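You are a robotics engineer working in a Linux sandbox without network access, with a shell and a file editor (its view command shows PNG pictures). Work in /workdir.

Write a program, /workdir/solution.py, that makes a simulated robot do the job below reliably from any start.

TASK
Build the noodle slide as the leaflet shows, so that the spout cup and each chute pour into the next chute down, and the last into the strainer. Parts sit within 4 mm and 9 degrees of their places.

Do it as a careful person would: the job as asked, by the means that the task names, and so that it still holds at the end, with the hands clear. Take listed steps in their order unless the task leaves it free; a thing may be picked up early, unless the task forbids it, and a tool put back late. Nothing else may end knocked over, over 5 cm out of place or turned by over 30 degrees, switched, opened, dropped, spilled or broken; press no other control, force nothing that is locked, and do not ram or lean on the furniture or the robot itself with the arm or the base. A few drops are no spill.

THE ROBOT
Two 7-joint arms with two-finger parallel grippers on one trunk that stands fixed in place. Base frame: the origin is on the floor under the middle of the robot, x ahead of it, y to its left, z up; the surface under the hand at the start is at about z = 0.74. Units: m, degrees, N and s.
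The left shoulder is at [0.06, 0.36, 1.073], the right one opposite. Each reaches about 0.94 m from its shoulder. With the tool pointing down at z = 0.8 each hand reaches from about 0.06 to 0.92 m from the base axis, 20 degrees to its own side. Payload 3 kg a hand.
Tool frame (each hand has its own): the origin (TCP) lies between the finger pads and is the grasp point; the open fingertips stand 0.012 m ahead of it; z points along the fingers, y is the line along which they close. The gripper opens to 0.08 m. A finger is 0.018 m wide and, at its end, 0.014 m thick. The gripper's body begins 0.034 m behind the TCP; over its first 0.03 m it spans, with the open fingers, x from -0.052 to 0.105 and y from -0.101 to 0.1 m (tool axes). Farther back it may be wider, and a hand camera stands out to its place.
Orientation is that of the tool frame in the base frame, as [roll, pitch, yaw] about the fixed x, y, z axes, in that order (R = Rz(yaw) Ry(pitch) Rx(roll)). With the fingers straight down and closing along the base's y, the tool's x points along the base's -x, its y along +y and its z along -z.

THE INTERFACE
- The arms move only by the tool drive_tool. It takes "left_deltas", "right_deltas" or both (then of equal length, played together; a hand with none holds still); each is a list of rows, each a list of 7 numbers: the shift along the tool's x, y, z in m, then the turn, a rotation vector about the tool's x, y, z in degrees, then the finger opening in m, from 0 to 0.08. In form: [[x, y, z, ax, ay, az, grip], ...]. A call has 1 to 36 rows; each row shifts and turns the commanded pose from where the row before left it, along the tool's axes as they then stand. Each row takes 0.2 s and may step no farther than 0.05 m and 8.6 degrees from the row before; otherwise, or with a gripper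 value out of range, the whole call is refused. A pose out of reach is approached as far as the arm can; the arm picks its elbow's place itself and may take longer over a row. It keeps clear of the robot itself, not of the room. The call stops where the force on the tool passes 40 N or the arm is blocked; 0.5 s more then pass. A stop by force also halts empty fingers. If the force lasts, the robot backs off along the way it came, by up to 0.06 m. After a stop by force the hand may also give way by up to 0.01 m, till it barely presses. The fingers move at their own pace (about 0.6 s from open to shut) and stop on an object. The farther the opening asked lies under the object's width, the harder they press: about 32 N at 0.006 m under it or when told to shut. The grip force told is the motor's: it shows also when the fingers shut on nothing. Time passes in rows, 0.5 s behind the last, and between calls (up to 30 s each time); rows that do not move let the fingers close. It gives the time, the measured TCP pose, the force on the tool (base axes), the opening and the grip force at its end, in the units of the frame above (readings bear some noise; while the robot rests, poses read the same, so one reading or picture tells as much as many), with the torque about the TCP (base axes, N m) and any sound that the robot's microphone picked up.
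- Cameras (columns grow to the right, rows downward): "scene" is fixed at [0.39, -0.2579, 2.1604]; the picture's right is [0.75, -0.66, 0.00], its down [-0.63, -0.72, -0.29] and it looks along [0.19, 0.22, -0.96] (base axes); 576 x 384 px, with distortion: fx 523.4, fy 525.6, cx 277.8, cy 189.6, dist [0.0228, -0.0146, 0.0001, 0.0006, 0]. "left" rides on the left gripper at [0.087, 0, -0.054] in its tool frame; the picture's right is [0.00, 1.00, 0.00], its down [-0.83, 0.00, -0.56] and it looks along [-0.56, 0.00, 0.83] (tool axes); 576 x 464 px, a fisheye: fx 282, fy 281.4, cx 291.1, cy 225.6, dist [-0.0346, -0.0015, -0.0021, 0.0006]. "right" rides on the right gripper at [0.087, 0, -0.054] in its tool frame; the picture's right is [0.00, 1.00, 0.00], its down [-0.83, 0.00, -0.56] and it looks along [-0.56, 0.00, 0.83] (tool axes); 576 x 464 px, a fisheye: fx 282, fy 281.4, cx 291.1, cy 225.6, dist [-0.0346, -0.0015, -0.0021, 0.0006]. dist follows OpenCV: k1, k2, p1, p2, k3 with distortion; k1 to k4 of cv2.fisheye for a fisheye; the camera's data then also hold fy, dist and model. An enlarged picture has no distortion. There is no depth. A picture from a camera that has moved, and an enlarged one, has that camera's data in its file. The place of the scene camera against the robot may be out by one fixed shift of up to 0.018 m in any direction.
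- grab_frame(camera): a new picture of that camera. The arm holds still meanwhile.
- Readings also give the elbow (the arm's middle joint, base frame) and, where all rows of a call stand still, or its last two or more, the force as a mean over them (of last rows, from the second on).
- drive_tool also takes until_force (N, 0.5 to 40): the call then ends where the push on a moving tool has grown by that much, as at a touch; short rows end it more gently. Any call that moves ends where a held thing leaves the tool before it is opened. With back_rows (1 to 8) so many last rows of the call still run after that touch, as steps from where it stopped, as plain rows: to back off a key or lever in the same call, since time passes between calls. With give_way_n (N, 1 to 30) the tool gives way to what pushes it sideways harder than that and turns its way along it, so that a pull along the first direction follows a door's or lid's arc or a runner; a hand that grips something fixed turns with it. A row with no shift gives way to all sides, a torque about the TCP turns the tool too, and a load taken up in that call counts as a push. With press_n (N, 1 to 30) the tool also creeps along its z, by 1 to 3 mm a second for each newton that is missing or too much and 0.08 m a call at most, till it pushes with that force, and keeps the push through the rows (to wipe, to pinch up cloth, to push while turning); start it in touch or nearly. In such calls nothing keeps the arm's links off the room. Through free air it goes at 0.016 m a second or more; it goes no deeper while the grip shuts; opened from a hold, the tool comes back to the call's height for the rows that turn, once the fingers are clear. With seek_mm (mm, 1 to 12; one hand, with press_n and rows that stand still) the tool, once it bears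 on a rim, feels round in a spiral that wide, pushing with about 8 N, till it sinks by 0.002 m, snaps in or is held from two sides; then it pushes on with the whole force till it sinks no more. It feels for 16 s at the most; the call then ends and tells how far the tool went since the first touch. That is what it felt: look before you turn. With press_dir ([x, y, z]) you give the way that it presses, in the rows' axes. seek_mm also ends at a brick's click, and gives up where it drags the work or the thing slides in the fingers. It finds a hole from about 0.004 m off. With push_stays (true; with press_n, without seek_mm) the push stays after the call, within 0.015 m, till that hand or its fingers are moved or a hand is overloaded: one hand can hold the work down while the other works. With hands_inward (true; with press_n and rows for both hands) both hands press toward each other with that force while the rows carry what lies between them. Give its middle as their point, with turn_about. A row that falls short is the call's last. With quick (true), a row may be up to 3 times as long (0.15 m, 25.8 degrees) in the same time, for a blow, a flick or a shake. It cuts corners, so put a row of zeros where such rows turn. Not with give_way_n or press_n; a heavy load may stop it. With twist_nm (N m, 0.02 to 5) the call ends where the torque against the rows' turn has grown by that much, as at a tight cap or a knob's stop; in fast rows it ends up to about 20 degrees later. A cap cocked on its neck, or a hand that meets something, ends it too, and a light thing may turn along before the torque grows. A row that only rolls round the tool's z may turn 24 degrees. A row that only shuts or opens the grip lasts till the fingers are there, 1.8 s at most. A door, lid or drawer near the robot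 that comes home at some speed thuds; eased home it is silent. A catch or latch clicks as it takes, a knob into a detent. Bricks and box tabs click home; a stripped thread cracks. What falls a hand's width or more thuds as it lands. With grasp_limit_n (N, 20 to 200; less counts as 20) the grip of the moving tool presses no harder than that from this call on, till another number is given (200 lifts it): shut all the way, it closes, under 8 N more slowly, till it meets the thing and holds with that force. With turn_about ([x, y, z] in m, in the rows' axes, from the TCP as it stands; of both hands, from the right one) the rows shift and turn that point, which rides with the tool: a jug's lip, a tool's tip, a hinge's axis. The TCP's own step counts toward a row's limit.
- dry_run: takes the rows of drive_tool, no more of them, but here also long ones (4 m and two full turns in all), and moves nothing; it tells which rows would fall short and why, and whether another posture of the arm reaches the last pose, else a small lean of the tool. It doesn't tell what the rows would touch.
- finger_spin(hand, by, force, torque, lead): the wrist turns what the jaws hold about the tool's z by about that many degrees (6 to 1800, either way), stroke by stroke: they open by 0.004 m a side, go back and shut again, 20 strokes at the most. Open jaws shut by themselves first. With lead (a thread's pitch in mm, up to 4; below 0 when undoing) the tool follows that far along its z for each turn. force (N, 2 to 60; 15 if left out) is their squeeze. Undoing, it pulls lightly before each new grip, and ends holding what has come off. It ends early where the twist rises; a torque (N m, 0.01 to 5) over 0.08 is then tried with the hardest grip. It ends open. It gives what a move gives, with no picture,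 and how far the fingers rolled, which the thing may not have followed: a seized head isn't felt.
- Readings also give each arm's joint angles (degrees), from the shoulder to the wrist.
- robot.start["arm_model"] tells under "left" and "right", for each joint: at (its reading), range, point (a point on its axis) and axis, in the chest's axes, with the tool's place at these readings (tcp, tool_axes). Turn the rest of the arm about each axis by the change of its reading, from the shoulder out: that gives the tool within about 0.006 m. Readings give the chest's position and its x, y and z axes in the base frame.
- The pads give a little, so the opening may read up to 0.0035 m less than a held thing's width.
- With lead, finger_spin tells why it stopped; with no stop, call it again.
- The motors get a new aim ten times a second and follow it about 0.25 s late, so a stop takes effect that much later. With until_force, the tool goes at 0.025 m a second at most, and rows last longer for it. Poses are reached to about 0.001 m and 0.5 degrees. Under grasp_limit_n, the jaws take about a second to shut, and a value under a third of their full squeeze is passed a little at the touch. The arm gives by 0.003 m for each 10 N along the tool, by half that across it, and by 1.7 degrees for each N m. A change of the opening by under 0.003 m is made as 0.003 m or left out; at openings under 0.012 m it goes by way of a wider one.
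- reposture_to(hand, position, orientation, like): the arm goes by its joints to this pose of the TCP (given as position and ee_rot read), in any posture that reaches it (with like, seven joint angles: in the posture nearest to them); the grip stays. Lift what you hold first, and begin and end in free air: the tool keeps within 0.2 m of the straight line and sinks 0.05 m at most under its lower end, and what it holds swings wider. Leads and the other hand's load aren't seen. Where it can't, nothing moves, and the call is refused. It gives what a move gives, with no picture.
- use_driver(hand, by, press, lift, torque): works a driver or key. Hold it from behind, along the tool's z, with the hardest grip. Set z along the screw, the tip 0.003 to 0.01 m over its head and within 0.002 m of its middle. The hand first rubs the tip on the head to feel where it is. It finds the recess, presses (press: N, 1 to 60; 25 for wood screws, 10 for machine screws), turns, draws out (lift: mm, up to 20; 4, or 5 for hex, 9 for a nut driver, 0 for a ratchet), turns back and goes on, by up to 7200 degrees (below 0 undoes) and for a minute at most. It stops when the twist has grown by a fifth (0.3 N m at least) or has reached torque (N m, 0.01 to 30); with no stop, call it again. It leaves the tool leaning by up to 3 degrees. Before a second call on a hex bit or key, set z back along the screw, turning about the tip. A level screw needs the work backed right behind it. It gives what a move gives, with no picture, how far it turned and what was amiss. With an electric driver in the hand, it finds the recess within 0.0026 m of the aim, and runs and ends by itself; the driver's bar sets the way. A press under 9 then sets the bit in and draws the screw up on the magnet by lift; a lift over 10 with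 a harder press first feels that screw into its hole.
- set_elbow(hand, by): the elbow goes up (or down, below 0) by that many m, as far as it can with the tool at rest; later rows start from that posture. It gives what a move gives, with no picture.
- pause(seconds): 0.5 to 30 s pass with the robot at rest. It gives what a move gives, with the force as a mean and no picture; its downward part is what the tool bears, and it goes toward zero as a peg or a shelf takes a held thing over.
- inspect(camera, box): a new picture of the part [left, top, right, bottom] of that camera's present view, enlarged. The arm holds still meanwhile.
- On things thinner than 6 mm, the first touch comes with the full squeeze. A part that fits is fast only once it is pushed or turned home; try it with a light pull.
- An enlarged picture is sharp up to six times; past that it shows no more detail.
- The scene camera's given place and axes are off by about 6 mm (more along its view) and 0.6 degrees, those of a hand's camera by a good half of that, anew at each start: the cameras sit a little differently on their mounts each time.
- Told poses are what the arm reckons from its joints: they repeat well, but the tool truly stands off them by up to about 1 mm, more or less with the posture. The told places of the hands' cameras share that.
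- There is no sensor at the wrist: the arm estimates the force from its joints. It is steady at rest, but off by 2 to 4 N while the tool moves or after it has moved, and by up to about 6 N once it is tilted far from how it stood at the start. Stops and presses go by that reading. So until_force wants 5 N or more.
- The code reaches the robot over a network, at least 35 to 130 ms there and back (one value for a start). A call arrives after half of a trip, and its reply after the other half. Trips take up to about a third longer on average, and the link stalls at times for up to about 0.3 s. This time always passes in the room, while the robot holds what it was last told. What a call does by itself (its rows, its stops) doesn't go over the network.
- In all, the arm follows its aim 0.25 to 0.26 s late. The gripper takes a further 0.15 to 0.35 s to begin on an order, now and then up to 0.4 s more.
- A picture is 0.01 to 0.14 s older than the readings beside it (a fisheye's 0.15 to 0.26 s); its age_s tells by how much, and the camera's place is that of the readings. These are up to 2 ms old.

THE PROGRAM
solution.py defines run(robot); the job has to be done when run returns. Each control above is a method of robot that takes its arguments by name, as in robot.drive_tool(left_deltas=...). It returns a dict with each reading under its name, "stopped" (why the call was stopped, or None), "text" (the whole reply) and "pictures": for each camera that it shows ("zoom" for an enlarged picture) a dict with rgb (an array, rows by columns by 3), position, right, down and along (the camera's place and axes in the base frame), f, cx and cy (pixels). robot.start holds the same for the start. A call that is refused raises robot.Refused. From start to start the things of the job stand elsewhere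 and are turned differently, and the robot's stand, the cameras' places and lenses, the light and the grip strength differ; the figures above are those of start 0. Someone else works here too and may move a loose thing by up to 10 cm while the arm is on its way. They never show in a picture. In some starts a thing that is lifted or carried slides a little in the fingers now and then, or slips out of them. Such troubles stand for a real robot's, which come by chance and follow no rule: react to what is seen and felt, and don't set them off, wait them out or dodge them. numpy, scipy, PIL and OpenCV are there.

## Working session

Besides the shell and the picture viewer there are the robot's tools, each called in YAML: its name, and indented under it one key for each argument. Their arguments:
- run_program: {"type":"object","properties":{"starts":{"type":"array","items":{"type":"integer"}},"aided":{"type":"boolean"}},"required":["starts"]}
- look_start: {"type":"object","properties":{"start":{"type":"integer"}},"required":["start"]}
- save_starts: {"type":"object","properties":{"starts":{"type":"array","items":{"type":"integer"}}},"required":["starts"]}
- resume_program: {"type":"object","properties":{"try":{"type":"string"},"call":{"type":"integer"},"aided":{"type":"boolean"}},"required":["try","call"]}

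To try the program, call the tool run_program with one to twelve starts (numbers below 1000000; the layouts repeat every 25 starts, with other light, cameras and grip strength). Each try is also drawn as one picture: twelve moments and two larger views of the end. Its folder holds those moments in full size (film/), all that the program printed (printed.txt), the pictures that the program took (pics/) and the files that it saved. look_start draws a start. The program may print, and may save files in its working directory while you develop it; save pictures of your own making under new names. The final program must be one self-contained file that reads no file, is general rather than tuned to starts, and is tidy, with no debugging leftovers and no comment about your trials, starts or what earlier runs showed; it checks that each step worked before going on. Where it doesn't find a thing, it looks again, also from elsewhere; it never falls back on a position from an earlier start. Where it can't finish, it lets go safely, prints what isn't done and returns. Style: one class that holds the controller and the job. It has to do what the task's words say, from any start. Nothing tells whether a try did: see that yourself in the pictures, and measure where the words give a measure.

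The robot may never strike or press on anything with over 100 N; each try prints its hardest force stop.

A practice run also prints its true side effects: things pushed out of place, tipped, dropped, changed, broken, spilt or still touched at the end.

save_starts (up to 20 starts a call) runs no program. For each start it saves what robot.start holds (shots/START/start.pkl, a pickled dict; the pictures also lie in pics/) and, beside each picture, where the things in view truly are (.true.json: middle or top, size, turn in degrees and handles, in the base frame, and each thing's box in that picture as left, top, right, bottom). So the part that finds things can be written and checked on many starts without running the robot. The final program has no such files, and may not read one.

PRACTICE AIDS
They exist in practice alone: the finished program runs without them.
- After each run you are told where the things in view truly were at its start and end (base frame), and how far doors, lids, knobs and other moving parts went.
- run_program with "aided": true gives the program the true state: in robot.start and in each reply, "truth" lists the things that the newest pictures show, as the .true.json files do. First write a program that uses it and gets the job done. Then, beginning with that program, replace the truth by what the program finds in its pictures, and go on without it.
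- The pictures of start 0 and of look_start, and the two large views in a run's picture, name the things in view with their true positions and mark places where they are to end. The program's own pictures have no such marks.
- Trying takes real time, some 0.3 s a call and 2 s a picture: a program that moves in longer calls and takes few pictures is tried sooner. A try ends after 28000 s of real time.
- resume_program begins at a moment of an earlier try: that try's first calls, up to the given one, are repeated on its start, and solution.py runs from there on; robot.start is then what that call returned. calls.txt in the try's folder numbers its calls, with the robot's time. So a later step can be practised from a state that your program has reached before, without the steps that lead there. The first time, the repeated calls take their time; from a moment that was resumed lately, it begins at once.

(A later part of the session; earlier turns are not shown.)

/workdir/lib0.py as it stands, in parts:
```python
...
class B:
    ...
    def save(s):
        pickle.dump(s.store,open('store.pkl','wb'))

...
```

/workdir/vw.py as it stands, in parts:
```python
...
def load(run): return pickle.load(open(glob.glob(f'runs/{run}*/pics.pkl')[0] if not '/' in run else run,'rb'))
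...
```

```bash
cd /workdir && sed -n 420,813p src/50_job.py
```

```text
        self.note_basin(self.basin.pose)
        self.note_basin(self.measure_basin(views))
        for part in tops:
            found = self.measure_seated(part, views)
            if not found.sits_right:
                found = self.measure_seated(part, self.look_about(place_of(part.pose), 2) or views)
            if not found.sits_right:
                part.last_seen, part.pose, part.seat = part.pose, found.pose if found.shown else None, None
                raise RuntimeError(f"the {part.name} doesn't sit in its place")
        self.slide_in_doubt = False

    def catch_up(self):
        """Finds all that the job needs and that is missing."""
        for thing in (self.basin, *self.trays, *self.parts):
            if thing.pose is None:
                self.look_for(thing)
        if self.slide_in_doubt:
            self.check_slide()

    # ------------------------------------------------------------ planning

    def efforts(self, places, grips, hands, twists=(0,)):
        """How hard it is for each hand to set a part down at each place by each grip, and to turn it there."""
        tools, which = np.unique([grip.tool for grip in grips], axis=0, return_inverse=True)
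        turns = upright(yaw=np.unique(np.linspace(min(twists), max(twists), 3)))
        tools = np.array([raised(places, HOVER), *places @ turns[:, None]])[:, :, None] @ tools
        strains = np.array([strain(posture(self.shoulder[hand], tools).joints).max(0) for hand in hands])
        return strains[..., which.ravel()] + [np.inf if grip.pinch and any(twists) else grip.cost / 2 for grip in grips]

    def is_blind(self, places, grips):
        """Whether the slide would hide each place from the camera of a hand that hovers over it with each grip."""
        slide = self.solids([thing for thing in self.things if thing.seat is None])
        cameras = np.array([grip.tool for grip in grips]) @ CAMERA
        return np.array([hidden(place_of(raised(at, HOVER) @ cameras), place_of(at) + 0.02 * UP, slide)
                         for at in places])

    def ways(self, part, start, ends, twists, surcharge=0.0):
        """Ways to bring a part from the start (None: from the hand that holds it) to one of the ends, easiest first."""
        def fits(place, turns):
            key = (hand, grip.opening, turns, np.round(place @ grip.tool + 1e-9, 4).tobytes())
            if key not in tested:
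                tools = [*raised(place, np.linspace(0, HOVER, 5)), *place @ upright(yaw=turns)] @ grip.tool
                tools, balls = np.array([*tools, place @ entry(grip)]), hand_balls(grip.opening, grip.width)
                tested[key] = is_free(self.shoulder[hand], tools, balls, MM, obstacles[hand])
            return tested[key]

        obstacles, tested, routes_left = {hand: self.obstacles(hand, [part]) for hand in HANDS}, {}, 8
        hands, grips = ((self.held.hand,), [self.held.grip]) if start is None else (HANDS, grips_at(part.name, start))
        efforts = self.efforts(ends, grips, hands, twists) + surcharge + self.whims(len(hands), 1, len(grips))
        if len(ends):
            efforts += BLIND_EFFORT * self.is_blind(ends, grips)
        if start is not None:
            efforts += self.efforts(start[None], grips, hands)
        for index in np.argsort(efforts, axis=None)[:np.isfinite(efforts).sum()]:
            side, which_end, which_grip = np.unravel_index(index, efforts.shape)
            hand, end, grip = hands[side], ends[which_end], grips[which_grip]
            if routes_left and (start is None or fits(start, (0,))) and fits(end, twists):
                lifted = self.tool(hand) if start is None else raised(start @ grip.tool, HOVER)
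                goal, routes_left = raised(end @ grip.tool, HOVER), routes_left - 1
                way = partial(route, self.shoulder[hand], bodies=obstacles[hand])
                corners = way(lifted, goal, laden(part.name, grip))
                if corners and (start is None or way(self.parking(hand), lifted, hand_balls(grip.opening))):
                    yield Record(part=part, hand=hand, grip=grip, end=end, corners=corners, effort=efforts.flat[index])

    def is_in_the_way(self, part, at):
        """Whether at this pose a part is close, for its height, to another one that no hand could get at."""
        room = ELBOW_ROOM + 2 * model(part.name).middle[2]
        return any(length((middle_of(part.name, at) - middle_of(other.name, other.pose))[:2]) < room
                   for other in self.known(self.hemmed_in, [part]))

    def spare_places(self, part, lying=False):
        """Poses on the trays in which the part would be clear of all others, standing or lying as it does now."""
        rest = at_rest(part.name, turn_of(part.pose)) if lying else pose()
        balls, places = outline_balls(part.name)[::7] + [0, 0, 0, 0.02], []
        chance, others = np.random.default_rng(0), self.solids([part, *self.trays])
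        for tray in self.trays:
            room = KINDS[tray.name].solids[0].high - max(0.04, lying * 0.55 * model(part.name).size)
            spots = chance.uniform(-1, 1, (1500, 3)) * room * [1, 1, 0]
            tried = raised(tray.pose, TRAY_FLOOR) @ upright(spots, chance.uniform(0, 360, len(spots))) @ rest
            free = (at for at in tried if not (self.is_in_the_way(part, at) or touches(moved(balls, at), others)))
            places += islice(free, 90)
        return np.reshape(places, (-1, 4, 4))

    def detour(self, part, places, goals, twists=(0,), limit=np.inf):
        """The easiest way, within a limit of effort, to one of the places from which there is a way on to a goal."""
        if not len(places) or not len(goals):
            return None
        grips = grips_at(part.name, places[0])
        last_leg = self.efforts(goals, grips, HANDS, twists).min(1, keepdims=True)
        onward = (self.efforts(places, grips, HANDS) + last_leg).min((0, 2))[:, None] + DETOUR_EFFORT
        for way in self.ways(part, None if self.held else part.pose, places, (0,), onward):
            if way.effort > limit:
                break
            if any(self.ways(part, way.end, goals, twists)):
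                return way
        return None

    def plan(self, part, seat):
        """The easiest way to bring a part to the seat, or to a spare place from which there is a way on.

        A fallen part is stood up first; if no hand can do that where it lies, it is laid down elsewhere.
        """
        twists, fallen = KINDS[part.name].twists, has_fallen(part.pose)
        start, goals = None if self.held else part.pose, fitting_turns(part.name, self.basin.pose @ seat)
        direct = None if fallen else next(self.ways(part, start, goals, twists), None)
        if not direct or not (self.held or part.shifts or direct.effort < DETOUR_EFFORT):
            standing = self.spare_places(part)
            way = self.detour(part, standing, goals, twists, direct.effort if direct else np.inf)
            if fallen and not way:
                way = self.detour(part, self.spare_places(part, lying=True), standing)
            if way:
                return Record(**vars(way), final=False)
        return direct and Record(**vars(direct), final=True)

    def plan_clearing(self, part, loose):
        """A way to take a close neighbour away from a part that no hand gets at; else the part is looked at afresh."""
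        self.hemmed_in = [part]
        for other in sorted(loose, key=lambda other: length(place_of(other.pose - part.pose))):
            if self.is_in_the_way(other, other.pose):
                for way in self.ways(other, other.pose, self.spare_places(other), (0,)):
                    return way
        self.note_missing(part)
        raise RuntimeError(f"there is no way to bring the {part.name} to its seat")

    def building_effort(self, basin):
        """Roughly how hard the hands would find it to reach all seats, with the basin at this pose."""
        total = 0
        for name, seat in STEPS:
            goals = fitting_turns(name, basin @ seat)[:4 if KINDS[name].period else 1]
            efforts = self.efforts(goals, grips_of(name), HANDS, KINDS[name].twists).min((1, 2))
            on_the_left = np.mean([part.pose[1, 3] for part in self.parts if part.name == name]) > 0
            total += min(*efforts + DETOUR_EFFORT * np.array([on_the_left, not on_the_left]), 30)
        return total

    def overhang(self, basin):
        """How much nearer the basin's middle is to the table's edge than half its width."""
        return max(self.table_edge() + BASIN_HALF.min() * MM - basin[0, 3], 0)

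    def basin_slides(self):
        """Free slides to the table's near edge as (path, turn), the most useful first: a pull, then maybe a swing."""
        def slide(start, aside, turn):
            pull = max(near_side("basin", start @ upright(yaw=turn)) - self.table_edge(), -self.overhang(start))
            shares = np.linspace(0, 1, 9)[1:]
            return pose(np.outer(shares, (-pull, aside, 0))) @ start @ upright(yaw=shares * turn)

        rim, slides = outline_balls("basin")[::9] + [0, 0, 0, 6 * MM], []
        for aside in np.arange(-4, 5) * 0.02:
            pull = slide(self.basin.pose, aside, 0)
            if touches(moved(rim, pull), self.solids([self.basin, self.leaflet])):
                continue
            slides.append((self.building_effort(pull[-1]) + 4 * abs(aside), pull[-1:], 0))
            for turn in (-60, -30, 30, 60):
                swing = slide(pull[-1], 0, turn)
                swept, others = moved(rim, swing), self.solids([self.basin])
                if not touches(swept, others):
                    effort = self.building_effort(swing[-1]) + 4 * abs(aside) + 1 + abs(turn) / 90
                    effort += 4 * touches(swept + [0, 0, 0, FORK_PLAY], others)
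                    slides.append((effort, np.vstack([pull[-1:], swing]), turn))
        staying = self.building_effort(self.basin.pose) - 0.5 if self.overhang(self.basin.pose) < 0.02 else np.inf
        return [(path, turn) for effort, path, turn in sorted(slides, key=lambda each: each[0]) if effort < staying]

    def plan_slide(self):
        """The hand, the path, and the pinch and the fork on the basin's near wall, for a slide that is worth it."""
        square = upright(yaw=wrap(yaw_of(self.basin.pose), 90) - yaw_of(self.basin.pose))
        wall = np.array([BASIN_WALL / 2 - BASIN_HALF @ abs(square[:2, 0]), 0, 33]) * MM
        for path, turn in self.basin_slides():
            pinches, forks = square @ pointing(wall, np.add.outer([0, np.sign(turn) * FORK_ANGLE], [-90, 90]))
            tools = np.vstack([[self.basin.pose @ pinches, path[0] @ pinches], path[:, None] @ forks])
            efforts = np.array([strain(posture(self.shoulder[hand], tools).joints).max(0) for hand in HANDS])
            side, which = np.unravel_index(np.argmin(efforts), efforts.shape)
            hand, obstacles = HANDS[side], self.obstacles(HANDS[side], [self.basin])
            if is_free(self.shoulder[hand], tools[:, which], hand_balls(WALL_OPENING), 3 * MM, obstacles):
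                return hand, path, pinches[which], forks[which]
        return None

    # ------------------------------------------------------------ handling

    def hover(self, hand, tool, opening):
        """Brings the empty hand over a pose, and gives its view from there."""
        self.park(OTHER[hand])
        self.opening[hand] = min(opening, WIDE_OPEN)
        self.go(hand, above(tool))
        self.raise_elbow(hand)
        view = self.look(hand)
        self.watch(view)
        return view

    def grasp(self, hand, thing, grips, width):
        """Lowers the hovering hand through these poses on a thing, and shuts it. What feels wrong is missing."""
        tools, opening = thing.pose @ grips, self.opening[hand]
        if not is_near(above(tools[0]), self.tool(hand)):
            raise RuntimeError("the grip has to be planned anew")
        if self.drive(hand, [above(tools[0], HOVER - 3 * MM), *tools], until_force=7):
            self.note_missing(thing)
            self.move(hand, above(tools[0]))
            raise RuntimeError(f"the {hand} hand met something on its way down to the {thing.name}")
        self.drive(hand, opening=0, rest=1)
        if self.is_empty(hand, width) or abs(self.gap(hand) - width) > 4 * MM:
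            self.note_missing(thing)
            self.let_go(hand, opening)
            raise RuntimeError(f"the {hand} hand didn't get its grip on the {thing.name}")

    def let_go(self, hand, opening):
        self.held = None
        self.move(hand, above(self.tool(hand)), opening=opening)

    def slide_basin(self, hand, path, pinch, fork):
        """Pulls the basin to the path's first pose by a pinch, and swings it through the others by the fork.

        A side that overhangs may have sunk, so it is lifted back over the table's edge.
        """
        self.slide_in_doubt = True
        self.check_loose(self.basin, self.hover(hand, self.basin.pose @ pinch, WALL_OPENING))
        self.grasp(hand, self.basin, [pinch], BASIN_WALL * MM)
        lifted = [raised(at, 8 * MM) for at in (self.basin.pose, path[0]) if self.overhang(self.basin.pose) > 0.01]
        if not self.drive(hand, [*lifted, path[0]] @ pinch, until_force=25) and len(path) > 1:
            self.drive(hand, path @ fork, WALL_OPENING, until_force=25)
        self.note_basin(path[-1])
        self.let_go(hand, self.gap(hand) + 12 * MM)
        self.check_slide()
        miss = step_between(self.basin.pose, path[-1])
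        if length(miss[:3]) > 0.02 or abs(miss[5]) > 10:
            raise RuntimeError("the basin didn't slide along")

    def draw_basin_near(self):
        """Slides the basin to where the hands reach all of it; a wide turn is made in several swings."""
        for _ in range(3):
            self.catch_up()
            slide = self.plan_slide()
            if not slide:
                return
            self.slide_basin(*slide)

    def choose(self):
        """The way for the next step's part; but first for whatever is loose in the basin or stands in the way.

        Of like parts the one nearest to the basin goes first, before the growing slide hems it in.
        """
        loose = sorted((part for part in self.parts if part.seat is None), key=lambda part: -part.pose[2, 3])
        astray = [part for part in loose if self.is_in_basin(part.pose)][:1]
        name, seat = next(step for step in self.open_steps() if not astray or step[0] == astray[0].name)
        wanted = astray or sorted((part for part in loose if part.name == name),
                                  key=lambda part: (not part.shifts, length(place_of(part.pose - self.basin.pose))))
        self.hemmed_in = []
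        ways = filter(None, (self.plan(part, seat) for part in wanted))
        return next(ways, None) or self.plan_clearing(wanted[0], loose)

    def fetch(self, way):
        """Picks up the part at the start of its way."""
        part, hand, grip = way.part, way.hand, way.grip
        self.check_loose(part, self.hover(hand, part.pose @ entry(grip), grip.opening))
        self.grasp(hand, part, [entry(grip), grip.tool], grip.width)
        askew = step_between(part.pose @ grip.tool, self.tool(hand)) * [1, 0, 1, 0, 1, 0]
        grip = Record(**{**vars(grip), "tool": nudged(grip.tool, askew)})
        self.held = Record(hand=hand, part=part, grip=grip, tries=0)
        self.move(hand, raised(self.tool(hand), HOVER), rest=0)

    def lower(self, goal, depth=12 * MM, twists=(0,), slack=0.0):
        """Lowers the held part to its goal, at need twisting it under a light push. Tells at which twist it sank."""
        def height():
            return part.pose[2, 3] - goal[2, 3]

        hand, part, grip = self.held.hand, self.held.part, self.held.grip.tool
        if not is_near(raised(goal @ grip, HOVER), self.tool(hand)):
            raise RuntimeError("the way down has to be planned anew")
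        down, sunk = (-UP @ (goal @ grip)[:3, :3]).tolist(), max(0.6 * depth, 3 * MM)
        self.move(hand, raised(goal, depth + 10 * MM) @ grip, rest=1)
        self.drive(hand, [raised(goal, -3 * MM) @ grip], until_force=6)
        for before, twist in zip((0, *twists), twists):
            if twist != before:
                self.drive(hand, [part.pose @ upright(yaw=twist - before) @ grip], rest=1, press_n=7, press_dir=down)
            if abs(height()) > 1.8 * MM and height() < 0.7 * depth:
                self.drive(hand, rest=4, press_n=9, press_dir=down)
            if height() < sunk:
                break
        if -4.5 * MM - slack < height() < sunk + slack:
            return twist
        self.slide_in_doubt = True
        self.move(hand, raised(self.tool(hand), HOVER - height()))
        raise RuntimeError(f"the {part.name} didn't sink into its place")

    def carry(self, way):
        """Carries the held part to over the end of its way, and gives the view from there."""
        self.move(way.hand, *way.corners)
        self.raise_elbow(way.hand)
        view = self.look(way.hand)
        self.check_held(view)
        view = self.past_load(view)
        self.watch(view)
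        return view

    def set_down(self, way):
        """Sets the held part down at a spare place; if it has given trouble, it is then looked at afresh."""
        self.carry(way)
        self.lower(way.end, slack=min(self.setbacks, 3) * 3 * MM)
        self.let_go(way.hand, way.grip.opening)
        way.part.pose, way.part.shifts = way.end, way.part.shifts + 1
        if self.setbacks:
            self.note_missing(way.part)

    def put_aside(self):
        """Sets down on a tray what is held, if anything is; standing, if the grip allows it."""
        if not self.held:
            return
        hand, part = self.held.hand, self.held.part
        self.park(OTHER[hand])
        for lying in (False, True)[:1 + has_fallen(part.pose)]:
            for way in self.ways(part, None, self.spare_places(part, lying), (0,)):
                return self.set_down(way)
        self.rise(hand)
        raise RuntimeError(f"there is no room for the {part.name}")

    def aim(self, seat, view):
        """Where a seat is, by the basin and by the part that it lies on, which each try allows more play."""
        goal, support = self.measure_basin([view]) @ seat, self.top_of_tower(seat)
        if support:
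            self.check_seated(support, view)
            found = self.measure_seated(support, [view], SEATED_PLAYS[:self.held.tries])
            if found.shown and found.sits_right:
                goal[:3, 3] = place_of(found.pose @ inverse(support.seat) @ seat)
        return goal

    def deliver(self, seat):
        """Puts the held part on its seat, or down where another grip can take it over."""
        hand, part, kind_of_part = self.held.hand, self.held.part, KINDS[self.held.part.name]
        self.held.tries += 1
        self.park(OTHER[hand])
        way = self.plan(part, seat)
        if not way:
            return self.put_aside()
        if not way.final:
            return self.set_down(way)
        seat = inverse(self.basin.pose) @ way.end
        twist = self.lower(self.aim(seat, self.carry(way)), kind_of_part.depth, kind_of_part.twists)
        part.seat, self.setbacks = seat @ upright(yaw=twist), 0
        self.let_go(hand, way.grip.opening)
        self.note_basin(self.basin.pose)
        self.check_seated(part, self.look(hand))

    # ------------------------------------------------------------ the whole

    def build(self):
        """Takes the leaflet's open steps in their order, and looks the finished slide over."""
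        for _ in range(5 * len(STEPS)):
            self.catch_up()
            if not self.open_steps():
                return self.check_slide()
            name, seat = self.open_steps()[0]
            if not self.held:
                self.fetch(self.choose())
            elif self.held.part.name == name and self.held.tries < 3:
                self.deliver(seat)
            else:
                self.put_aside()
        raise RuntimeError("the work doesn't get on")

    def withdraw(self):
        """Sets straight down what is still held, and takes both hands away."""
        if self.held:
            hand = self.held.hand
            self.drive(hand, [raised(self.tool(hand), TABLE_HEIGHT - self.held.part.pose[2, 3])], until_force=6)
            self.let_go(hand, WIDE_OPEN)
        for hand in HANDS:
            self.park(hand)

    def persist(self, action, tries):
        """Takes an action up anew until it has worked. Tells whether it has."""
        told = None
        for _ in range(tries):
            try:
                action()
                return True
            except (RuntimeError, ValueError) as trouble:
                self.setbacks += 1
                if str(trouble) != told:
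                    told = str(trouble)
                    print(f"Trouble: {told}.")
        return False

    def run(self):
        done = self.persist(self.come_forward, 3) and self.persist(self.survey, 3)
        if done:
            self.persist(self.draw_basin_near, 7)
            done = self.persist(self.build, 30)
        self.persist(self.put_aside, 2)
        self.persist(self.withdraw, 4)
        if done:
            print("The noodle slide is built.")
        else:
            print("Not done:", ", ".join(name for name, _ in self.open_steps()) or "the last check")


def run(robot):
    NoodleSlide(robot).run()
```

```bash
cd /workdir && python3 - <<'E'
import json,glob,os
from PIL import Image, ImageDraw
d='runs/069_start3031/pics/'
fs=sorted(glob.glob(d+'*_right.png'))
print([os.path.basename(f)[:3] for f in fs])
sel=[f for f in fs if int(os.path.basename(f)[:3]) in (5,7,10,77,79,82,86,89,91,95,102,108)]
W=Image.new('RGB',(4*432,3*348))
for i,f in enumerate(sel):
    im=Image.open(f).convert('RGB').resize((432,348)); ImageDraw.Draw(im).text((5,5),os.path.basename(f),fill=(255,255,0))
    W.paste(im,((i%4)*432,(i//4)*348))
    j=json.load(open(f[:-4]+'.json')); print(os.path.basename(f),[round(x,3) for x in j['position']])
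W.save('/tmp/m3031.png')
E
sed -n 64,100p runs/069_start3031/calls.txt; ls runs/069_start3031/film
```

```text
['000', '005', '007', '010', '013', '040', '043', '045', '049', '058', '061', '063', '077', '079', '082', '086', '089', '091', '095', '102', '108', '110', '113', '115', '117', '120', '122', '124', '127', '129', '131', '133', '136', '138', '140', '142', '145', '147', '149', '151', '154', '156', '158', '160', '163', '165', '167', '169', '172', '174', '176', '178', '181', '183', '185', '187', '190', '192', '194', '196', '198', '201', '203', '205', '207', '209', '212', '214', '216', '218', '220', '222', '225', '227', '229', '231', '233', '235']
005_right.png [0.562, -0.43, 1.067]
007_right.png [0.473, -0.201, 1.093]
010_right.png [0.546, 0.057, 1.038]
077_right.png [0.564, -0.036, 1.108]
079_right.png [0.607, -0.358, 1.061]
082_right.png [0.784, -0.127, 1.107]
086_right.png [0.948, -0.441, 0.94]
089_right.png [0.751, -0.335, 1.034]
091_right.png [0.704, -0.68, 1.009]
095_right.png [0.945, -0.353, 0.949]
102_right.png [0.643, -0.367, 0.954]
108_right.png [0.577, -0.492, 1.06]
64 171.8 s grab_frame
65 183.1 s drive_tool
66 187.0 s drive_tool
67 187.1 s grab_frame
68 194.2 s drive_tool
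69 194.3 s grab_frame
70 198.1 s drive_tool
71 198.2 s grab_frame
72 213.9 s drive_tool
73 214.8 s drive_tool
74 214.9 s grab_frame
75 218.4 s drive_tool
76 220.2 s drive_tool
77 221.2 s drive_tool
78 226.4 s drive_tool
79 227.6 s set_elbow
80 227.7 s grab_frame
81 229.0 s drive_tool
82 230.8 s drive_tool
83 232.7 s drive_tool
84 239.8 s drive_tool
85 239.8 s grab_frame
86 244.7 s drive_tool
87 244.7 s grab_frame
88 256.3 s drive_tool
89 256.3 s grab_frame
90 259.4 s drive_tool
91 259.4 s grab_frame
92 268.8 s drive_tool
93 268.9 s grab_frame
94 272.4 s drive_tool
95 272.4 s grab_frame
96 280.8 s drive_tool
97 280.9 s grab_frame
98 283.5 s drive_tool
99 283.5 s grab_frame
100 291.3 s drive_tool
00_0s.png
01_19s.png
02_70s.png
03_100s.png
04_131s.png
05_160s.png
06_214s.png
07_256s.png
08_338s.png
09_412s.png
10_516s.png
11_586s.png
```

View /tmp/m3031.png

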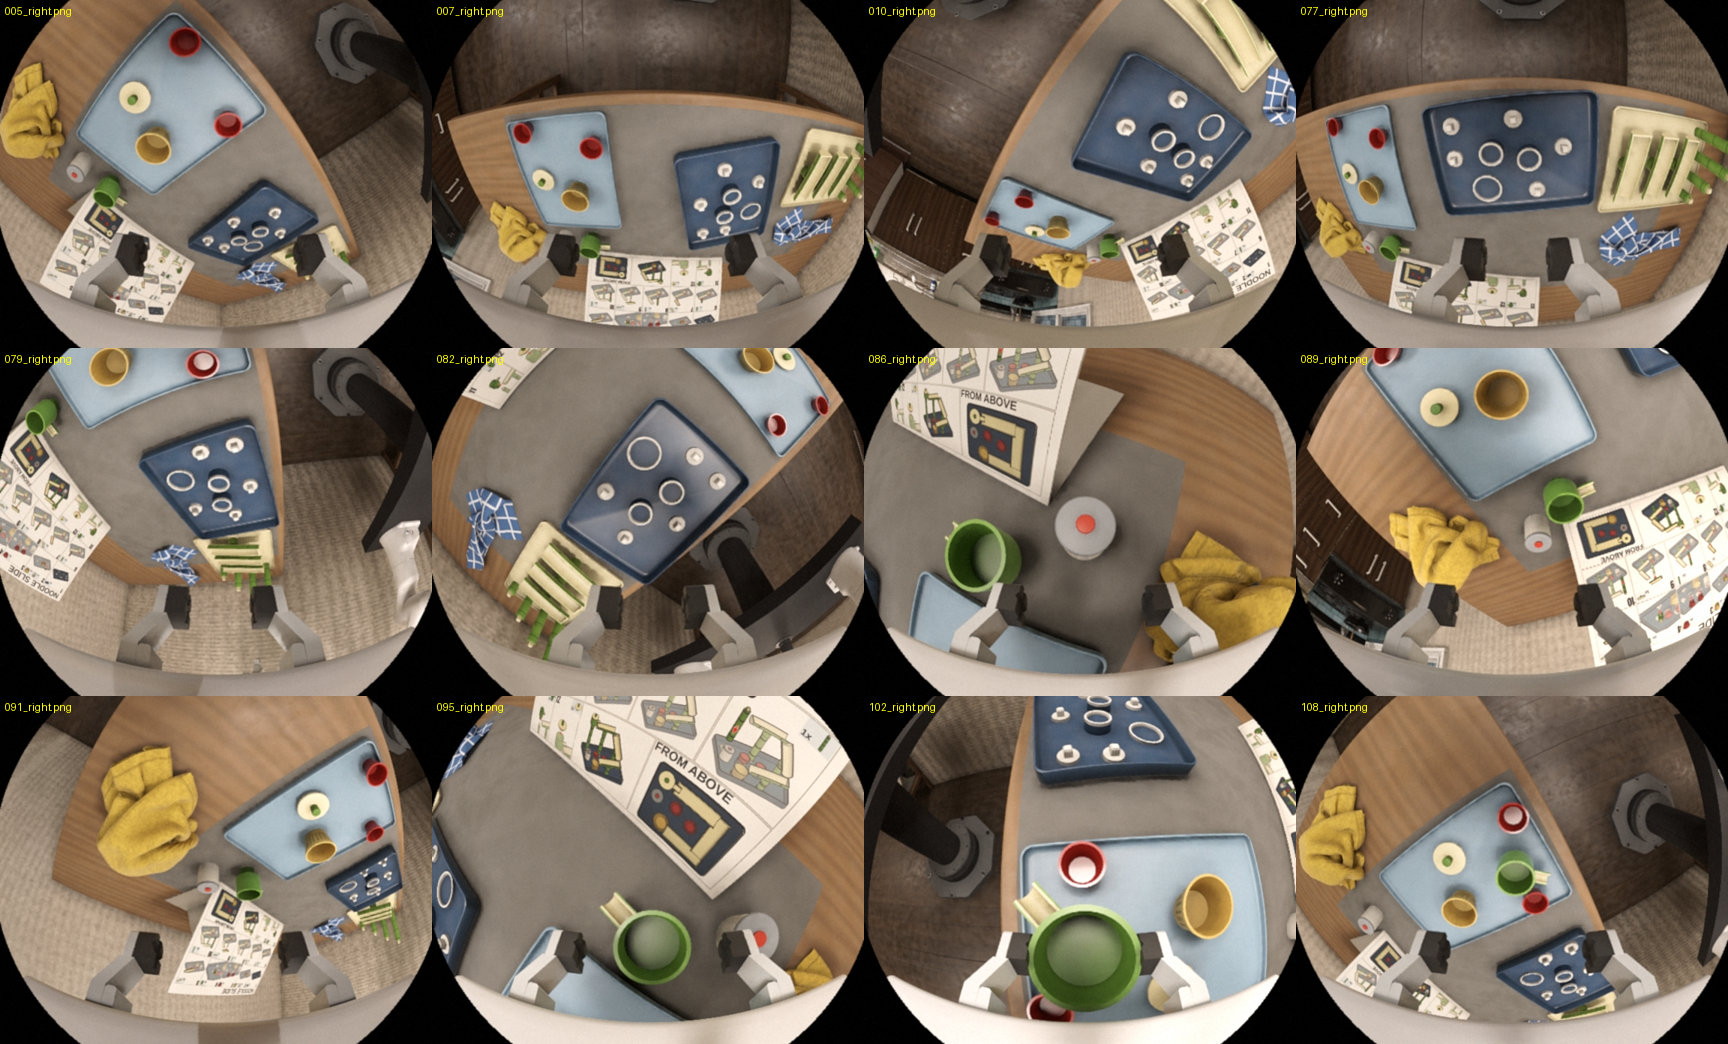

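```bash
cd /workdir && ls shots | head -60 | tr '\n' ' '; echo; cat measure_ends2.py; head -c 1500 ends2.txt; ls shots/6/ shots/6/pics
```

```text
0 1 10 11 12 128 13 14 15 16 17 18 19 2 20 200 201 202 203 204 205 206 207 208 209 21 210 211 212 213 214 215 216 217 218 219 22 220 221 222 223 224 225 226 227 228 229 23 230 231 232 233 234 235 236 237 238 239 24 240 
import numpy as np, importlib.util
sp=importlib.util.spec_from_file_location('s','solution.py'); S=importlib.util.module_from_spec(sp); sp.loader.exec_module(S)
names=['shortest pillar','short pillar','tall pillar','tallest pillar','chute','chute','chute','spout cup','lid','pump','strainer','dish','dish']
for line in open('ends2.txt'):
    n,rest=line.split(None,1); rows=[list(map(float,r.split())) if r.strip()!='-' else None for r in rest.split('|')]
    b=S.upright((*rows[0][:2],0.74),rows[0][3]); out=[]
    for name,seat in S.STEPS:
        want=b@seat; mid=S.middle_of(name,want); per=S.KINDS[name].period or (90 if name=='pump' else 0)
        c=[r for r,m in zip(rows[1:],names) if m==name and r]
        if not c: print(n,name,'not listed'); continue
        r=min(c,key=lambda r:S.length(r[:3]-mid))
        out.append((S.length(r[:3]-mid)*1e3,abs(S.wrap(r[3]-S.yaw_of(want),per)) if per else 0,name))
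    d=max(out); a=max(out,key=lambda o:o[1])
    print(n,len(out),'parts; worst place %.1f mm (%s), worst turn %.0f deg (%s)'%(d[0],d[2],a[1],a[2]))
2003 .738 .043 .756 18 | .797 -.016 .777 -72 | .821 .079 .801 -162 | .721 .107 .826 19 | .617 .073 .844 19 | .798 -.015 .813 -162 | .821 .081 .862 -72 | .72 .107 .911 19 | .629 .077 .953 21 | .617 .073 .989 177 | .632 .012 .779 -165 | .702 -.036 .766 178 | .697 .043 .777 -4 | .764 .048 .777 -159
2011 .682 -.08 .756 -90 | - | .689 -.17 .801 -180 | .748 -.085 .826 -179 | .748 .025 .844 -91 | .606 -.12 .813 90 | .691 -.17 .862 180 | .748 -.083 .911 -90 | .748 .012 .953 -91 | .748 .025 .989 80 | .686 .03 .779 177 | .618 -.021 .766 45 | .695 -.042 .777 70 | .678 -.105 .777 -152
2012 .632 .041 .756 -94 | .555 .008 .777 -94 | .634 -.049 .801 -94 | .698 .031 .826 -93 | .706 .141 .844 -94 | .554 .007 .813 86 | .635 -.049 .862 176 | .698 .033 .911 -94 | .706 .128 .953 -94 | .706 .141 .989 49 | .644 .151 .779 -4 | .573 .104 .766 -92 | .646 .079 .777 88 | .627 .015 .777 -61
2017 .65 .008 .756 -99 | .57 -.019 .777 -99 | .644 -.083 .801 -99 | .714 -.007 .826 -98 | .731 .102 .844 -9 | .569 -.021 .813 81 | .646 -.083 .862 171 | .714 -.006 .911 -99 | .729 .09 .953 -98 | .732 .102 .989 71 | .67 .116 .779 -9 | .595 .076 .766 -37 | .667 .044 .777 54 | .642 -.018 .777 -102
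2018 .696 -.021 .756 108 | .756 .039 .777 -162 | .661 .062 .801 -162 | .632 -.037 .826 -161 | .667 -.141 .844 109 | .755 .04 .813 -72 | .659 .061 .862 19 | .633 -.038 .911 108 | .663 -.129 .953 106 | .668 -.141 .989 127 | .727 -.127 .779 -164 | .775 -.056 .766 36 | .697 -.061 .777 -90 | .692 .005 .777 6
2021 .691 .024 .756 -92 shots/6/:
pics
start.pkl

shots/6/pics:
000_left.json
000_left.png
000_left.true.json
000_right.json
000_right.png
000_right.true.json
000_scene.json
000_scene.png
000_scene.true.json
```

```bash
cd /workdir && python3 - <<'E'
import json,glob,numpy as np
for s in range(25):
    things={}
    for f in glob.glob(f'shots/{s}/pics/*.true.json'):
        j=json.load(open(f))
        L=j if isinstance(j,list) else j.get('things',j)
        for t in L:
            p=t.get('middle') or t.get('top')
            things[(t['name'],tuple(np.round(p,3)))]=p
    out=[]
    for (n,_),p in things.items():
        if any(k in n for k in ('pump','cup','strainer','dish','pillar','chute')):
            d=min(np.hypot(p[0]-.06,p[1]-y) for y in (.36,-.36))
            if d>0.78: out.append(f'{n} {d:.3f}')
    print(s,out)
E
```

```text
Traceback (most recent call last):
  File "<stdin>", line 9, in <module>
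TypeError: unsupported operand type(s) for *: 'NoneType' and 'float'
```

```bash
cd /workdir && head -c 700 shots/6/pics/000_scene.true.json; echo; python3 - <<'E'
import json,glob,numpy as np
for s in range(25):
    things={}
    for f in glob.glob(f'shots/{s}/pics/*.true.json'):
        j=json.load(open(f))
        L=j if isinstance(j,list) else j.get('things',j)
        for t in L:
            p=next((v for k,v in t.items() if isinstance(v,list) and len(v)==3 and k not in('size',)),None)
            if p is None: continue
            things[(t['name'],tuple(np.round(p,3)))]=p
    out=[]
    for (n,_),p in things.items():
        if any(k in n for k in ('pump','cup','strainer','dish','pillar','chute')):
            d=min(np.hypot(p[0]-.06,p[1]-y) for y in (.36,-.36))
            if d>0.76: out.append(f'{n} {d:.3f}')
    print(s,out)
E
```

```text
{"time_s": 0.0, "things": [{"name": "noodle basin", "centre": [0.791, -0.022, 0.756], "size": [0.3, 0.22, 0.032], "yaw": -167.0, "tilt": 0, "foot_top_z": [0.74, 0.772], "box": [204, 161, 365, 234]}, {"name": "shortest pillar", "centre": [0.793, 0.407, 0.769], "size": [0.026, 0.026, 0.05], "yaw": 0.0, "tilt": 0, "foot_top_z": [0.744, 0.794], "box": [215, 128, 224, 143]}, {"name": "short pillar", "centre": [0.737, 0.407, 0.793], "size": [0.026, 0.026, 0.099], "yaw": 0.0, "tilt": 0, "foot_top_z": [0.744, 0.843], "box": [196, 114, 206, 139]}, {"name": "tall pillar", "centre": [0.681, 0.407, 0.818], "size": [0.026, 0.026, 0.148], "yaw": 0.0, "tilt": 0, "foot_top_z": [0.744, 0.892], "box": [175, 9
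0 []
1 ['spout cup 0.828']
2 ['spout cup 0.772']
3 ['spout cup 0.801']
4 []
5 ['spout cup 0.773']
6 ['spout cup 0.874', 'water pump 0.883']
7 ['spout cup 0.840']
8 ['spout cup 0.814']
9 ['spout cup 0.842', 'water pump 0.825']
10 ['spout cup 0.793', 'water pump 0.887']
11 ['spout cup 0.874', 'water pump 0.869']
12 ['spout cup 0.766']
13 ['water pump 0.841']
14 ['spout cup 0.790', 'water pump 0.772']
15 ['spout cup 0.831']
16 ['spout cup 0.814']
17 ['spout cup 0.839']
18 ['spout cup 0.887']
19 []
20 ['spout cup 0.868']
21 ['spout cup 0.866', 'water pump 0.798']
22 ['water pump 0.765']
23 ['spout cup 0.806']
24 []
```

run_program:
  starts: [4000,4001,4002,4004,4005,4009,4010]
  aided: false

```text
start 4000: the program ran to its end; ended at 412 s after 206 calls; force stops 0; side effects: none; picture: runs/070_start4000/film.png
truly, at the start (base frame, m): noodle basin middle [0.765, 0.031, 0.756], turned -92.0 degrees; shortest pillar middle [0.724, 0.475, 0.769], turned 2.0 degrees; short pillar middle [0.668, 0.473, 0.793], turned 2.0 degrees; tall pillar middle [0.612, 0.47, 0.818], turned 2.0 degrees; tallest pillar middle [0.556, 0.468, 0.836], turned 2.0 degrees; bamboo chute middle [0.648, 0.251, 0.77], turned 2.0 degrees; bamboo chute middle [0.644, 0.327, 0.77], turned 2.0 degrees; bamboo chute middle [0.641, 0.403, 0.77], turned 2.0 degrees; spout cup middle [0.802, -0.202, 0.775], turned -128.0 degrees; spout cup lid middle [0.684, -0.308, 0.756], turned 176.0 degrees; water pump middle [0.804, -0.319, 0.771], turned 115.0 degrees; noodle strainer middle [0.69, -0.225, 0.764], turned 180.0 degrees; relish dish middle [0.568, -0.222, 0.757], turned 70.0 degrees; relish dish middle [0.577, -0.347, 0.757], turned 42.0 degrees; blue tray middle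 [0.695, -0.27, 0.747], turned -90.0 degrees; cream tray middle [0.645, 0.357, 0.747], turned 2.0 degrees
truly, at the end (base frame, m): noodle basin middle [0.623, 0.011, 0.756], turned -91.0 degrees; shortest pillar middle [0.547, -0.025, 0.777], turned -92.0 degrees; short pillar middle [0.629, -0.08, 0.801], turned -92.0 degrees; tall pillar middle [0.689, 0.004, 0.826], turned -92.0 degrees; tallest pillar middle [0.692, 0.114, 0.844], turned -2.0 degrees; bamboo chute middle [0.547, -0.027, 0.813], turned 88.0 degrees; bamboo chute middle [0.63, -0.08, 0.862], turned 178.0 degrees; bamboo chute middle [0.688, 0.006, 0.911], turned -92.0 degrees; spout cup middle [0.692, 0.102, 0.953], turned -92.0 degrees; spout cup lid middle [0.692, 0.115, 0.989], turned -44.0 degrees; water pump middle [0.63, 0.121, 0.779], turned 89.0 degrees; noodle strainer middle [0.561, 0.07, 0.766], turned 146.0 degrees; relish dish middle [0.636, 0.049, 0.777], turned -156.0 degrees; relish dish middle [0.618, -0.015, 0.777], turned 12.0 degrees; blue tray middle [0.695, -0.27, 0.747], turned -90.0 degrees; cream tray middle [0.645, 0.357, 0.747], turned 2.0 degrees
Trouble: the grip has to be planned anew.
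The noodle slide is built.

start 4001: the program ran to its end; ended at 452 s after 216 calls; force stops 0; side effects: none; picture: runs/070_start4001/film.png
truly, at the start (base frame, m): noodle basin middle [0.758, 0.06, 0.756], turned -91.0 degrees; shortest pillar middle [0.747, 0.532, 0.769], turned -5.0 degrees; short pillar middle [0.691, 0.537, 0.793], turned -5.0 degrees; tall pillar middle [0.636, 0.542, 0.818], turned -5.0 degrees; tallest pillar middle [0.58, 0.547, 0.836], turned -5.0 degrees; bamboo chute middle [0.641, 0.32, 0.77], turned -5.0 degrees; bamboo chute middle [0.648, 0.395, 0.77], turned -5.0 degrees; bamboo chute middle [0.655, 0.471, 0.77], turned -5.0 degrees; spout cup middle [0.88, -0.243, 0.771], turned -5.0 degrees; spout cup lid middle [0.708, -0.258, 0.756], turned 152.0 degrees; water pump middle [0.793, -0.251, 0.771], turned 160.0 degrees; noodle strainer middle [0.694, -0.151, 0.764], turned -126.0 degrees; relish dish middle [0.59, -0.14, 0.757], turned -159.0 degrees; relish dish middle [0.62, -0.262, 0.757], turned -34.0 degrees; blue tray middle [0.695, -0.22, 0.747], turned -90.0 degrees; cream tray middle [0.653, 0.425, 0.747], turned -5.0 degrees
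truly, at the end (base frame, m): noodle basin middle [0.622, 0.06, 0.756], turned -91.0 degrees; shortest pillar middle [0.546, 0.024, 0.777], turned -91.0 degrees; short pillar middle [0.628, -0.03, 0.801], turned -91.0 degrees; tall pillar middle [0.688, 0.054, 0.826], turned -91.0 degrees; tallest pillar middle [0.69, 0.164, 0.844], turned -91.0 degrees; bamboo chute middle [0.546, 0.021, 0.813], turned 89.0 degrees; bamboo chute middle [0.63, -0.031, 0.862], turned 179.0 degrees; bamboo chute middle [0.688, 0.055, 0.911], turned -91.0 degrees; spout cup middle [0.689, 0.151, 0.953], turned -92.0 degrees; spout cup lid middle [0.689, 0.163, 0.989], turned 61.0 degrees; water pump middle [0.628, 0.17, 0.779], turned -93.0 degrees; noodle strainer middle [0.56, 0.119, 0.766], turned -127.0 degrees; relish dish middle [0.635, 0.097, 0.777], turned 164.0 degrees; relish dish middle [0.618, 0.033, 0.777], turned 84.0 degrees; blue tray middle [0.695, -0.22, 0.747], turned -90.0 degrees; cream tray middle [0.653, 0.425, 0.747], turned -5.0 degrees
Trouble: the grip has to be planned anew.
The noodle slide is built.

start 4002: the program ran to its end; ended at 418 s after 203 calls; force stops 0; side effects: none; picture: runs/070_start4002/film.png
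truly, at the start (base frame, m): noodle basin middle [0.767, 0.012, 0.756], turned -87.0 degrees; shortest pillar middle [0.73, 0.473, 0.769], turned 3.0 degrees; short pillar middle [0.674, 0.471, 0.793], turned 3.0 degrees; tall pillar middle [0.618, 0.468, 0.818], turned 3.0 degrees; tallest pillar middle [0.562, 0.466, 0.836], turned 3.0 degrees; bamboo chute middle [0.654, 0.249, 0.77], turned 3.0 degrees; bamboo chute middle [0.651, 0.324, 0.77], turned 3.0 degrees; bamboo chute middle [0.647, 0.4, 0.77], turned 3.0 degrees; spout cup middle [0.819, -0.221, 0.775], turned -52.0 degrees; spout cup lid middle [0.726, -0.326, 0.756], turned 91.0 degrees; water pump middle [0.816, -0.342, 0.771], turned -56.0 degrees; noodle strainer middle [0.65, -0.212, 0.764], turned -27.0 degrees; relish dish middle [0.567, -0.231, 0.757], turned 93.0 degrees; relish dish middle [0.616, -0.322, 0.757], turned -177.0 degrees; blue tray middle [0.695, -0.27, 0.747], turned -90.0 degrees; cream tray middle [0.651, 0.355, 0.747], turned 3.0 degrees
truly, at the end (base frame, m): noodle basin middle [0.635, 0.013, 0.756], turned -87.0 degrees; shortest pillar middle [0.562, -0.029, 0.777], turned -87.0 degrees; short pillar middle [0.648, -0.076, 0.801], turned -87.0 degrees; tall pillar middle [0.701, 0.011, 0.826], turned -87.0 degrees; tallest pillar middle [0.696, 0.121, 0.844], turned 2.0 degrees; bamboo chute middle [0.562, -0.031, 0.813], turned 93.0 degrees; bamboo chute middle [0.649, -0.076, 0.862], turned -177.0 degrees; bamboo chute middle [0.701, 0.013, 0.911], turned -88.0 degrees; spout cup middle [0.697, 0.109, 0.953], turned -89.0 degrees; spout cup lid middle [0.697, 0.122, 0.989], turned -177.0 degrees; water pump middle [0.634, 0.123, 0.779], turned -90.0 degrees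; noodle strainer middle [0.568, 0.069, 0.766], turned -13.0 degrees; relish dish middle [0.645, 0.051, 0.777], turned -1.0 degrees; relish dish middle [0.632, -0.013, 0.777], turned 119.0 degrees; cream tray middle [0.651, 0.354, 0.747], turned 3.0 degrees; blue tray middle [0.695, -0.27, 0.747], turned -90.0 degrees
Trouble: the dish isn't where it was.
The noodle slide is built.

start 4004: the program ran to its end; ended at 428 s after 204 calls; force stops 0; side effects: none; picture: runs/070_start4004/film.png
truly, at the start (base frame, m): noodle basin middle [0.741, -0.075, 0.756], turned -87.0 degrees; shortest pillar middle [0.739, 0.365, 0.769], turned 0.0 degrees; short pillar middle [0.683, 0.365, 0.793], turned 0.0 degrees; tall pillar middle [0.627, 0.365, 0.818], turned 0.0 degrees; tallest pillar middle [0.571, 0.365, 0.836], turned 0.0 degrees; bamboo chute middle [0.653, 0.144, 0.77], turned 0.0 degrees; bamboo chute middle [0.653, 0.22, 0.77], turned 0.0 degrees; bamboo chute middle [0.653, 0.296, 0.77], turned 0.0 degrees; spout cup middle [0.798, -0.324, 0.775], turned 167.0 degrees; spout cup lid middle [0.661, -0.446, 0.756], turned -96.0 degrees; water pump middle [0.769, -0.454, 0.771], turned 103.0 degrees; noodle strainer middle [0.673, -0.288, 0.764], turned 113.0 degrees; relish dish middle [0.595, -0.325, 0.757], turned 180.0 degrees; relish dish middle [0.595, -0.415, 0.757], turned 180.0 degrees; cream tray middle [0.655, 0.25, 0.747], turned 0.0 degrees; blue tray middle [0.695, -0.37, 0.747], turned -90.0 degrees
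truly, at the end (base frame, m): noodle basin middle [0.645, -0.074, 0.756], turned -87.0 degrees; shortest pillar middle [0.572, -0.116, 0.777], turned -87.0 degrees; short pillar middle [0.658, -0.164, 0.801], turned -177.0 degrees; tall pillar middle [0.711, -0.076, 0.826], turned -176.0 degrees; tallest pillar middle [0.705, 0.034, 0.844], turned 4.0 degrees; bamboo chute middle [0.572, -0.118, 0.813], turned 93.0 degrees; bamboo chute middle [0.66, -0.164, 0.862], turned -177.0 degrees; bamboo chute middle [0.711, -0.075, 0.911], turned -87.0 degrees; spout cup middle [0.706, 0.022, 0.953], turned -87.0 degrees; spout cup lid middle [0.705, 0.035, 0.989], turned 94.0 degrees; water pump middle [0.643, 0.036, 0.779], turned -179.0 degrees; noodle strainer middle [0.578, -0.02, 0.766], turned 69.0 degrees; relish dish middle [0.655, -0.035, 0.777], turned 174.0 degrees; relish dish middle [0.642, -0.1, 0.777], turned 143.0 degrees; cream tray middle [0.655, 0.25, 0.747], turned 0.0 degrees; blue tray middle [0.695, -0.37, 0.747], turned -90.0 degrees
Trouble: the grip has to be planned anew.
The noodle slide is built.

start 4005: the program ran to its end; ended at 465 s after 224 calls; force stops 0; side effects: none; picture: runs/070_start4005/film.png
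truly, at the start (base frame, m): noodle basin middle [0.737, -0.113, 0.756], turned -94.0 degrees; shortest pillar middle [0.741, 0.33, 0.769], turned 0.0 degrees; short pillar middle [0.685, 0.33, 0.793], turned 0.0 degrees; tall pillar middle [0.629, 0.33, 0.818], turned 0.0 degrees; tallest pillar middle [0.573, 0.33, 0.836], turned 0.0 degrees; bamboo chute middle [0.656, 0.109, 0.77], turned 0.0 degrees; bamboo chute middle [0.656, 0.185, 0.77], turned 0.0 degrees; bamboo chute middle [0.689, 0.273, 0.77], turned 5.0 degrees; spout cup middle [0.833, -0.367, 0.775], turned -33.0 degrees; spout cup lid middle [0.69, -0.475, 0.756], turned 180.0 degrees; water pump middle [0.774, -0.486, 0.771], turned -156.0 degrees; noodle strainer middle [0.72, -0.395, 0.764], turned -90.0 degrees; relish dish middle [0.633, -0.399, 0.757], turned -15.0 degrees; relish dish middle [0.595, -0.465, 0.757], turned 180.0 degrees; cream tray middle [0.657, 0.215, 0.747], turned 0.0 degrees; blue tray middle [0.695, -0.42, 0.747], turned -90.0 degrees
truly, at the end (base frame, m): noodle basin middle [0.649, -0.114, 0.756], turned -94.0 degrees; shortest pillar middle [0.572, -0.146, 0.777], turned -94.0 degrees; short pillar middle [0.651, -0.204, 0.801], turned 176.0 degrees; tall pillar middle [0.715, -0.124, 0.826], turned 176.0 degrees; tallest pillar middle [0.722, -0.014, 0.844], turned 85.0 degrees; bamboo chute middle [0.572, -0.147, 0.813], turned 86.0 degrees; bamboo chute middle [0.653, -0.204, 0.862], turned 176.0 degrees; bamboo chute middle [0.715, -0.122, 0.911], turned -94.0 degrees; spout cup middle [0.722, -0.027, 0.953], turned -95.0 degrees; spout cup lid middle [0.723, -0.014, 0.989], turned -56.0 degrees; water pump middle [0.661, -0.004, 0.779], turned 175.0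 degrees; noodle strainer middle [0.59, -0.051, 0.766], turned -174.0 degrees; relish dish middle [0.663, -0.077, 0.777], turned -109.0 degrees; relish dish middle [0.643, -0.139, 0.777], turned -167.0 degrees; blue tray middle [0.695, -0.42, 0.747], turned -90.0 degrees; cream tray middle [0.657, 0.215, 0.747], turned 0.0 degrees
Trouble: the grip has to be planned anew.
The noodle slide is built.

start 4009: the program ran to its end; ended at 461 s after 220 calls; force stops 0; side effects: none; picture: runs/070_start4009/film.png
truly, at the start (base frame, m): noodle basin middle [0.749, 0.015, 0.756], turned -91.0 degrees; shortest pillar middle [0.739, 0.465, 0.769], turned 0.0 degrees; short pillar middle [0.683, 0.465, 0.793], turned 0.0 degrees; tall pillar middle [0.627, 0.465, 0.818], turned 0.0 degrees; tallest pillar middle [0.571, 0.465, 0.836], turned 0.0 degrees; bamboo chute middle [0.628, 0.248, 0.77], turned -1.0 degrees; bamboo chute middle [0.653, 0.32, 0.77], turned 0.0 degrees; bamboo chute middle [0.653, 0.396, 0.77], turned 0.0 degrees; spout cup middle [0.898, -0.275, 0.771], turned -55.0 degrees; spout cup lid middle [0.724, -0.311, 0.756], turned -96.0 degrees; water pump middle [0.885, -0.358, 0.768], turned -91.0 degrees; noodle strainer middle [0.757, -0.222, 0.764], turned 27.0 degrees; relish dish middle [0.577, -0.199, 0.757], turned 131.0 degrees; relish dish middle [0.586, -0.347, 0.757], turned 81.0 degrees; cream tray middle [0.655, 0.35, 0.747], turned 0.0 degrees; blue tray middle [0.695, -0.27, 0.747], turned -90.0 degrees
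truly, at the end (base frame, m): noodle basin middle [0.639, 0.014, 0.756], turned -91.0 degrees; shortest pillar middle [0.563, -0.022, 0.777], turned -91.0 degrees; short pillar middle [0.645, -0.076, 0.801], turned -91.0 degrees; tall pillar middle [0.705, 0.008, 0.826], turned -91.0 degrees; tallest pillar middle [0.707, 0.118, 0.844], turned -1.0 degrees; bamboo chute middle [0.563, -0.024, 0.813], turned 89.0 degrees; bamboo chute middle [0.646, -0.076, 0.862], turned 179.0 degrees; bamboo chute middle [0.705, 0.009, 0.911], turned -92.0 degrees; spout cup middle [0.706, 0.106, 0.953], turned -93.0 degrees; spout cup lid middle [0.706, 0.119, 0.989], turned 144.0 degrees; water pump middle [0.645, 0.125, 0.779], turned -91.0 degrees; noodle strainer middle [0.576, 0.074, 0.766], turned 100.0 degrees; relish dish middle [0.651, 0.053, 0.777], turned 61.0 degrees; relish dish middle [0.634, -0.012, 0.777], turned 48.0 degrees; blue tray middle [0.695, -0.27, 0.747], turned -90.0 degrees; cream tray middle [0.655, 0.35, 0.747], turned 0.0 degrees
Trouble: the dish isn't where it was.
Trouble: the chute slipped out of the fingers.
The noodle slide is built.

start 4010: the program ran to its end; ended at 500 s after 227 calls; force stops 0; side effects: none; picture: runs/070_start4010/film.png
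truly, at the start (base frame, m): noodle basin middle [0.796, -0.132, 0.756], turned 178.0 degrees; shortest pillar middle [0.789, 0.33, 0.769], turned 1.0 degrees; short pillar middle [0.733, 0.329, 0.793], turned 1.0 degrees; tall pillar middle [0.677, 0.328, 0.818], turned 1.0 degrees; tallest pillar middle [0.621, 0.328, 0.836], turned 1.0 degrees; bamboo chute middle [0.706, 0.108, 0.77], turned 1.0 degrees; bamboo chute middle [0.705, 0.184, 0.77], turned 1.0 degrees; bamboo chute middle [0.704, 0.26, 0.77], turned 1.0 degrees; spout cup middle [0.85, -0.424, 0.775], turned 142.0 degrees; spout cup lid middle [0.728, -0.463, 0.756], turned 164.0 degrees; water pump middle [0.934, -0.513, 0.768], turned -4.0 degrees; noodle strainer middle [0.729, -0.368, 0.764], turned -101.0 degrees; relish dish middle [0.618, -0.395, 0.757], turned -170.0 degrees; relish dish middle [0.657, -0.476, 0.757], turned 76.0 degrees; blue tray middle [0.748, -0.412, 0.747], turned -106.0 degrees; cream tray middle [0.706, 0.214, 0.747], turned 1.0 degrees
truly, at the end (base frame, m): noodle basin middle [0.715, -0.096, 0.756], turned 177.0 degrees; shortest pillar middle [0.681, -0.02, 0.777], turned 177.0 degrees; short pillar middle [0.625, -0.1, 0.801], turned 177.0 degrees; tall pillar middle [0.707, -0.162, 0.826], turned 178.0 degrees; tallest pillar middle [0.817, -0.167, 0.844], turned 87.0 degrees; bamboo chute middle [0.68, -0.02, 0.813], turned -3.0 degrees; bamboo chute middle [0.625, -0.101, 0.862], turned 87.0 degrees; bamboo chute middle [0.709, -0.162, 0.911], turned 177.0 degrees; spout cup middle [0.805, -0.166, 0.953], turned 178.0 degrees; spout cup lid middle [0.817, -0.166, 0.989], turned -149.0 degrees; water pump middle [0.825, -0.105, 0.779], turned 88.0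 degrees; noodle strainer middle [0.776, -0.035, 0.766], turned -102.0 degrees; relish dish middle [0.753, -0.109, 0.777], turned 149.0 degrees; relish dish middle [0.689, -0.09, 0.777], turned -24.0 degrees; cream tray middle [0.706, 0.214, 0.747], turned 1.0 degrees; blue tray middle [0.748, -0.412, 0.747], turned -106.0 degrees
The noodle slide is built.
```

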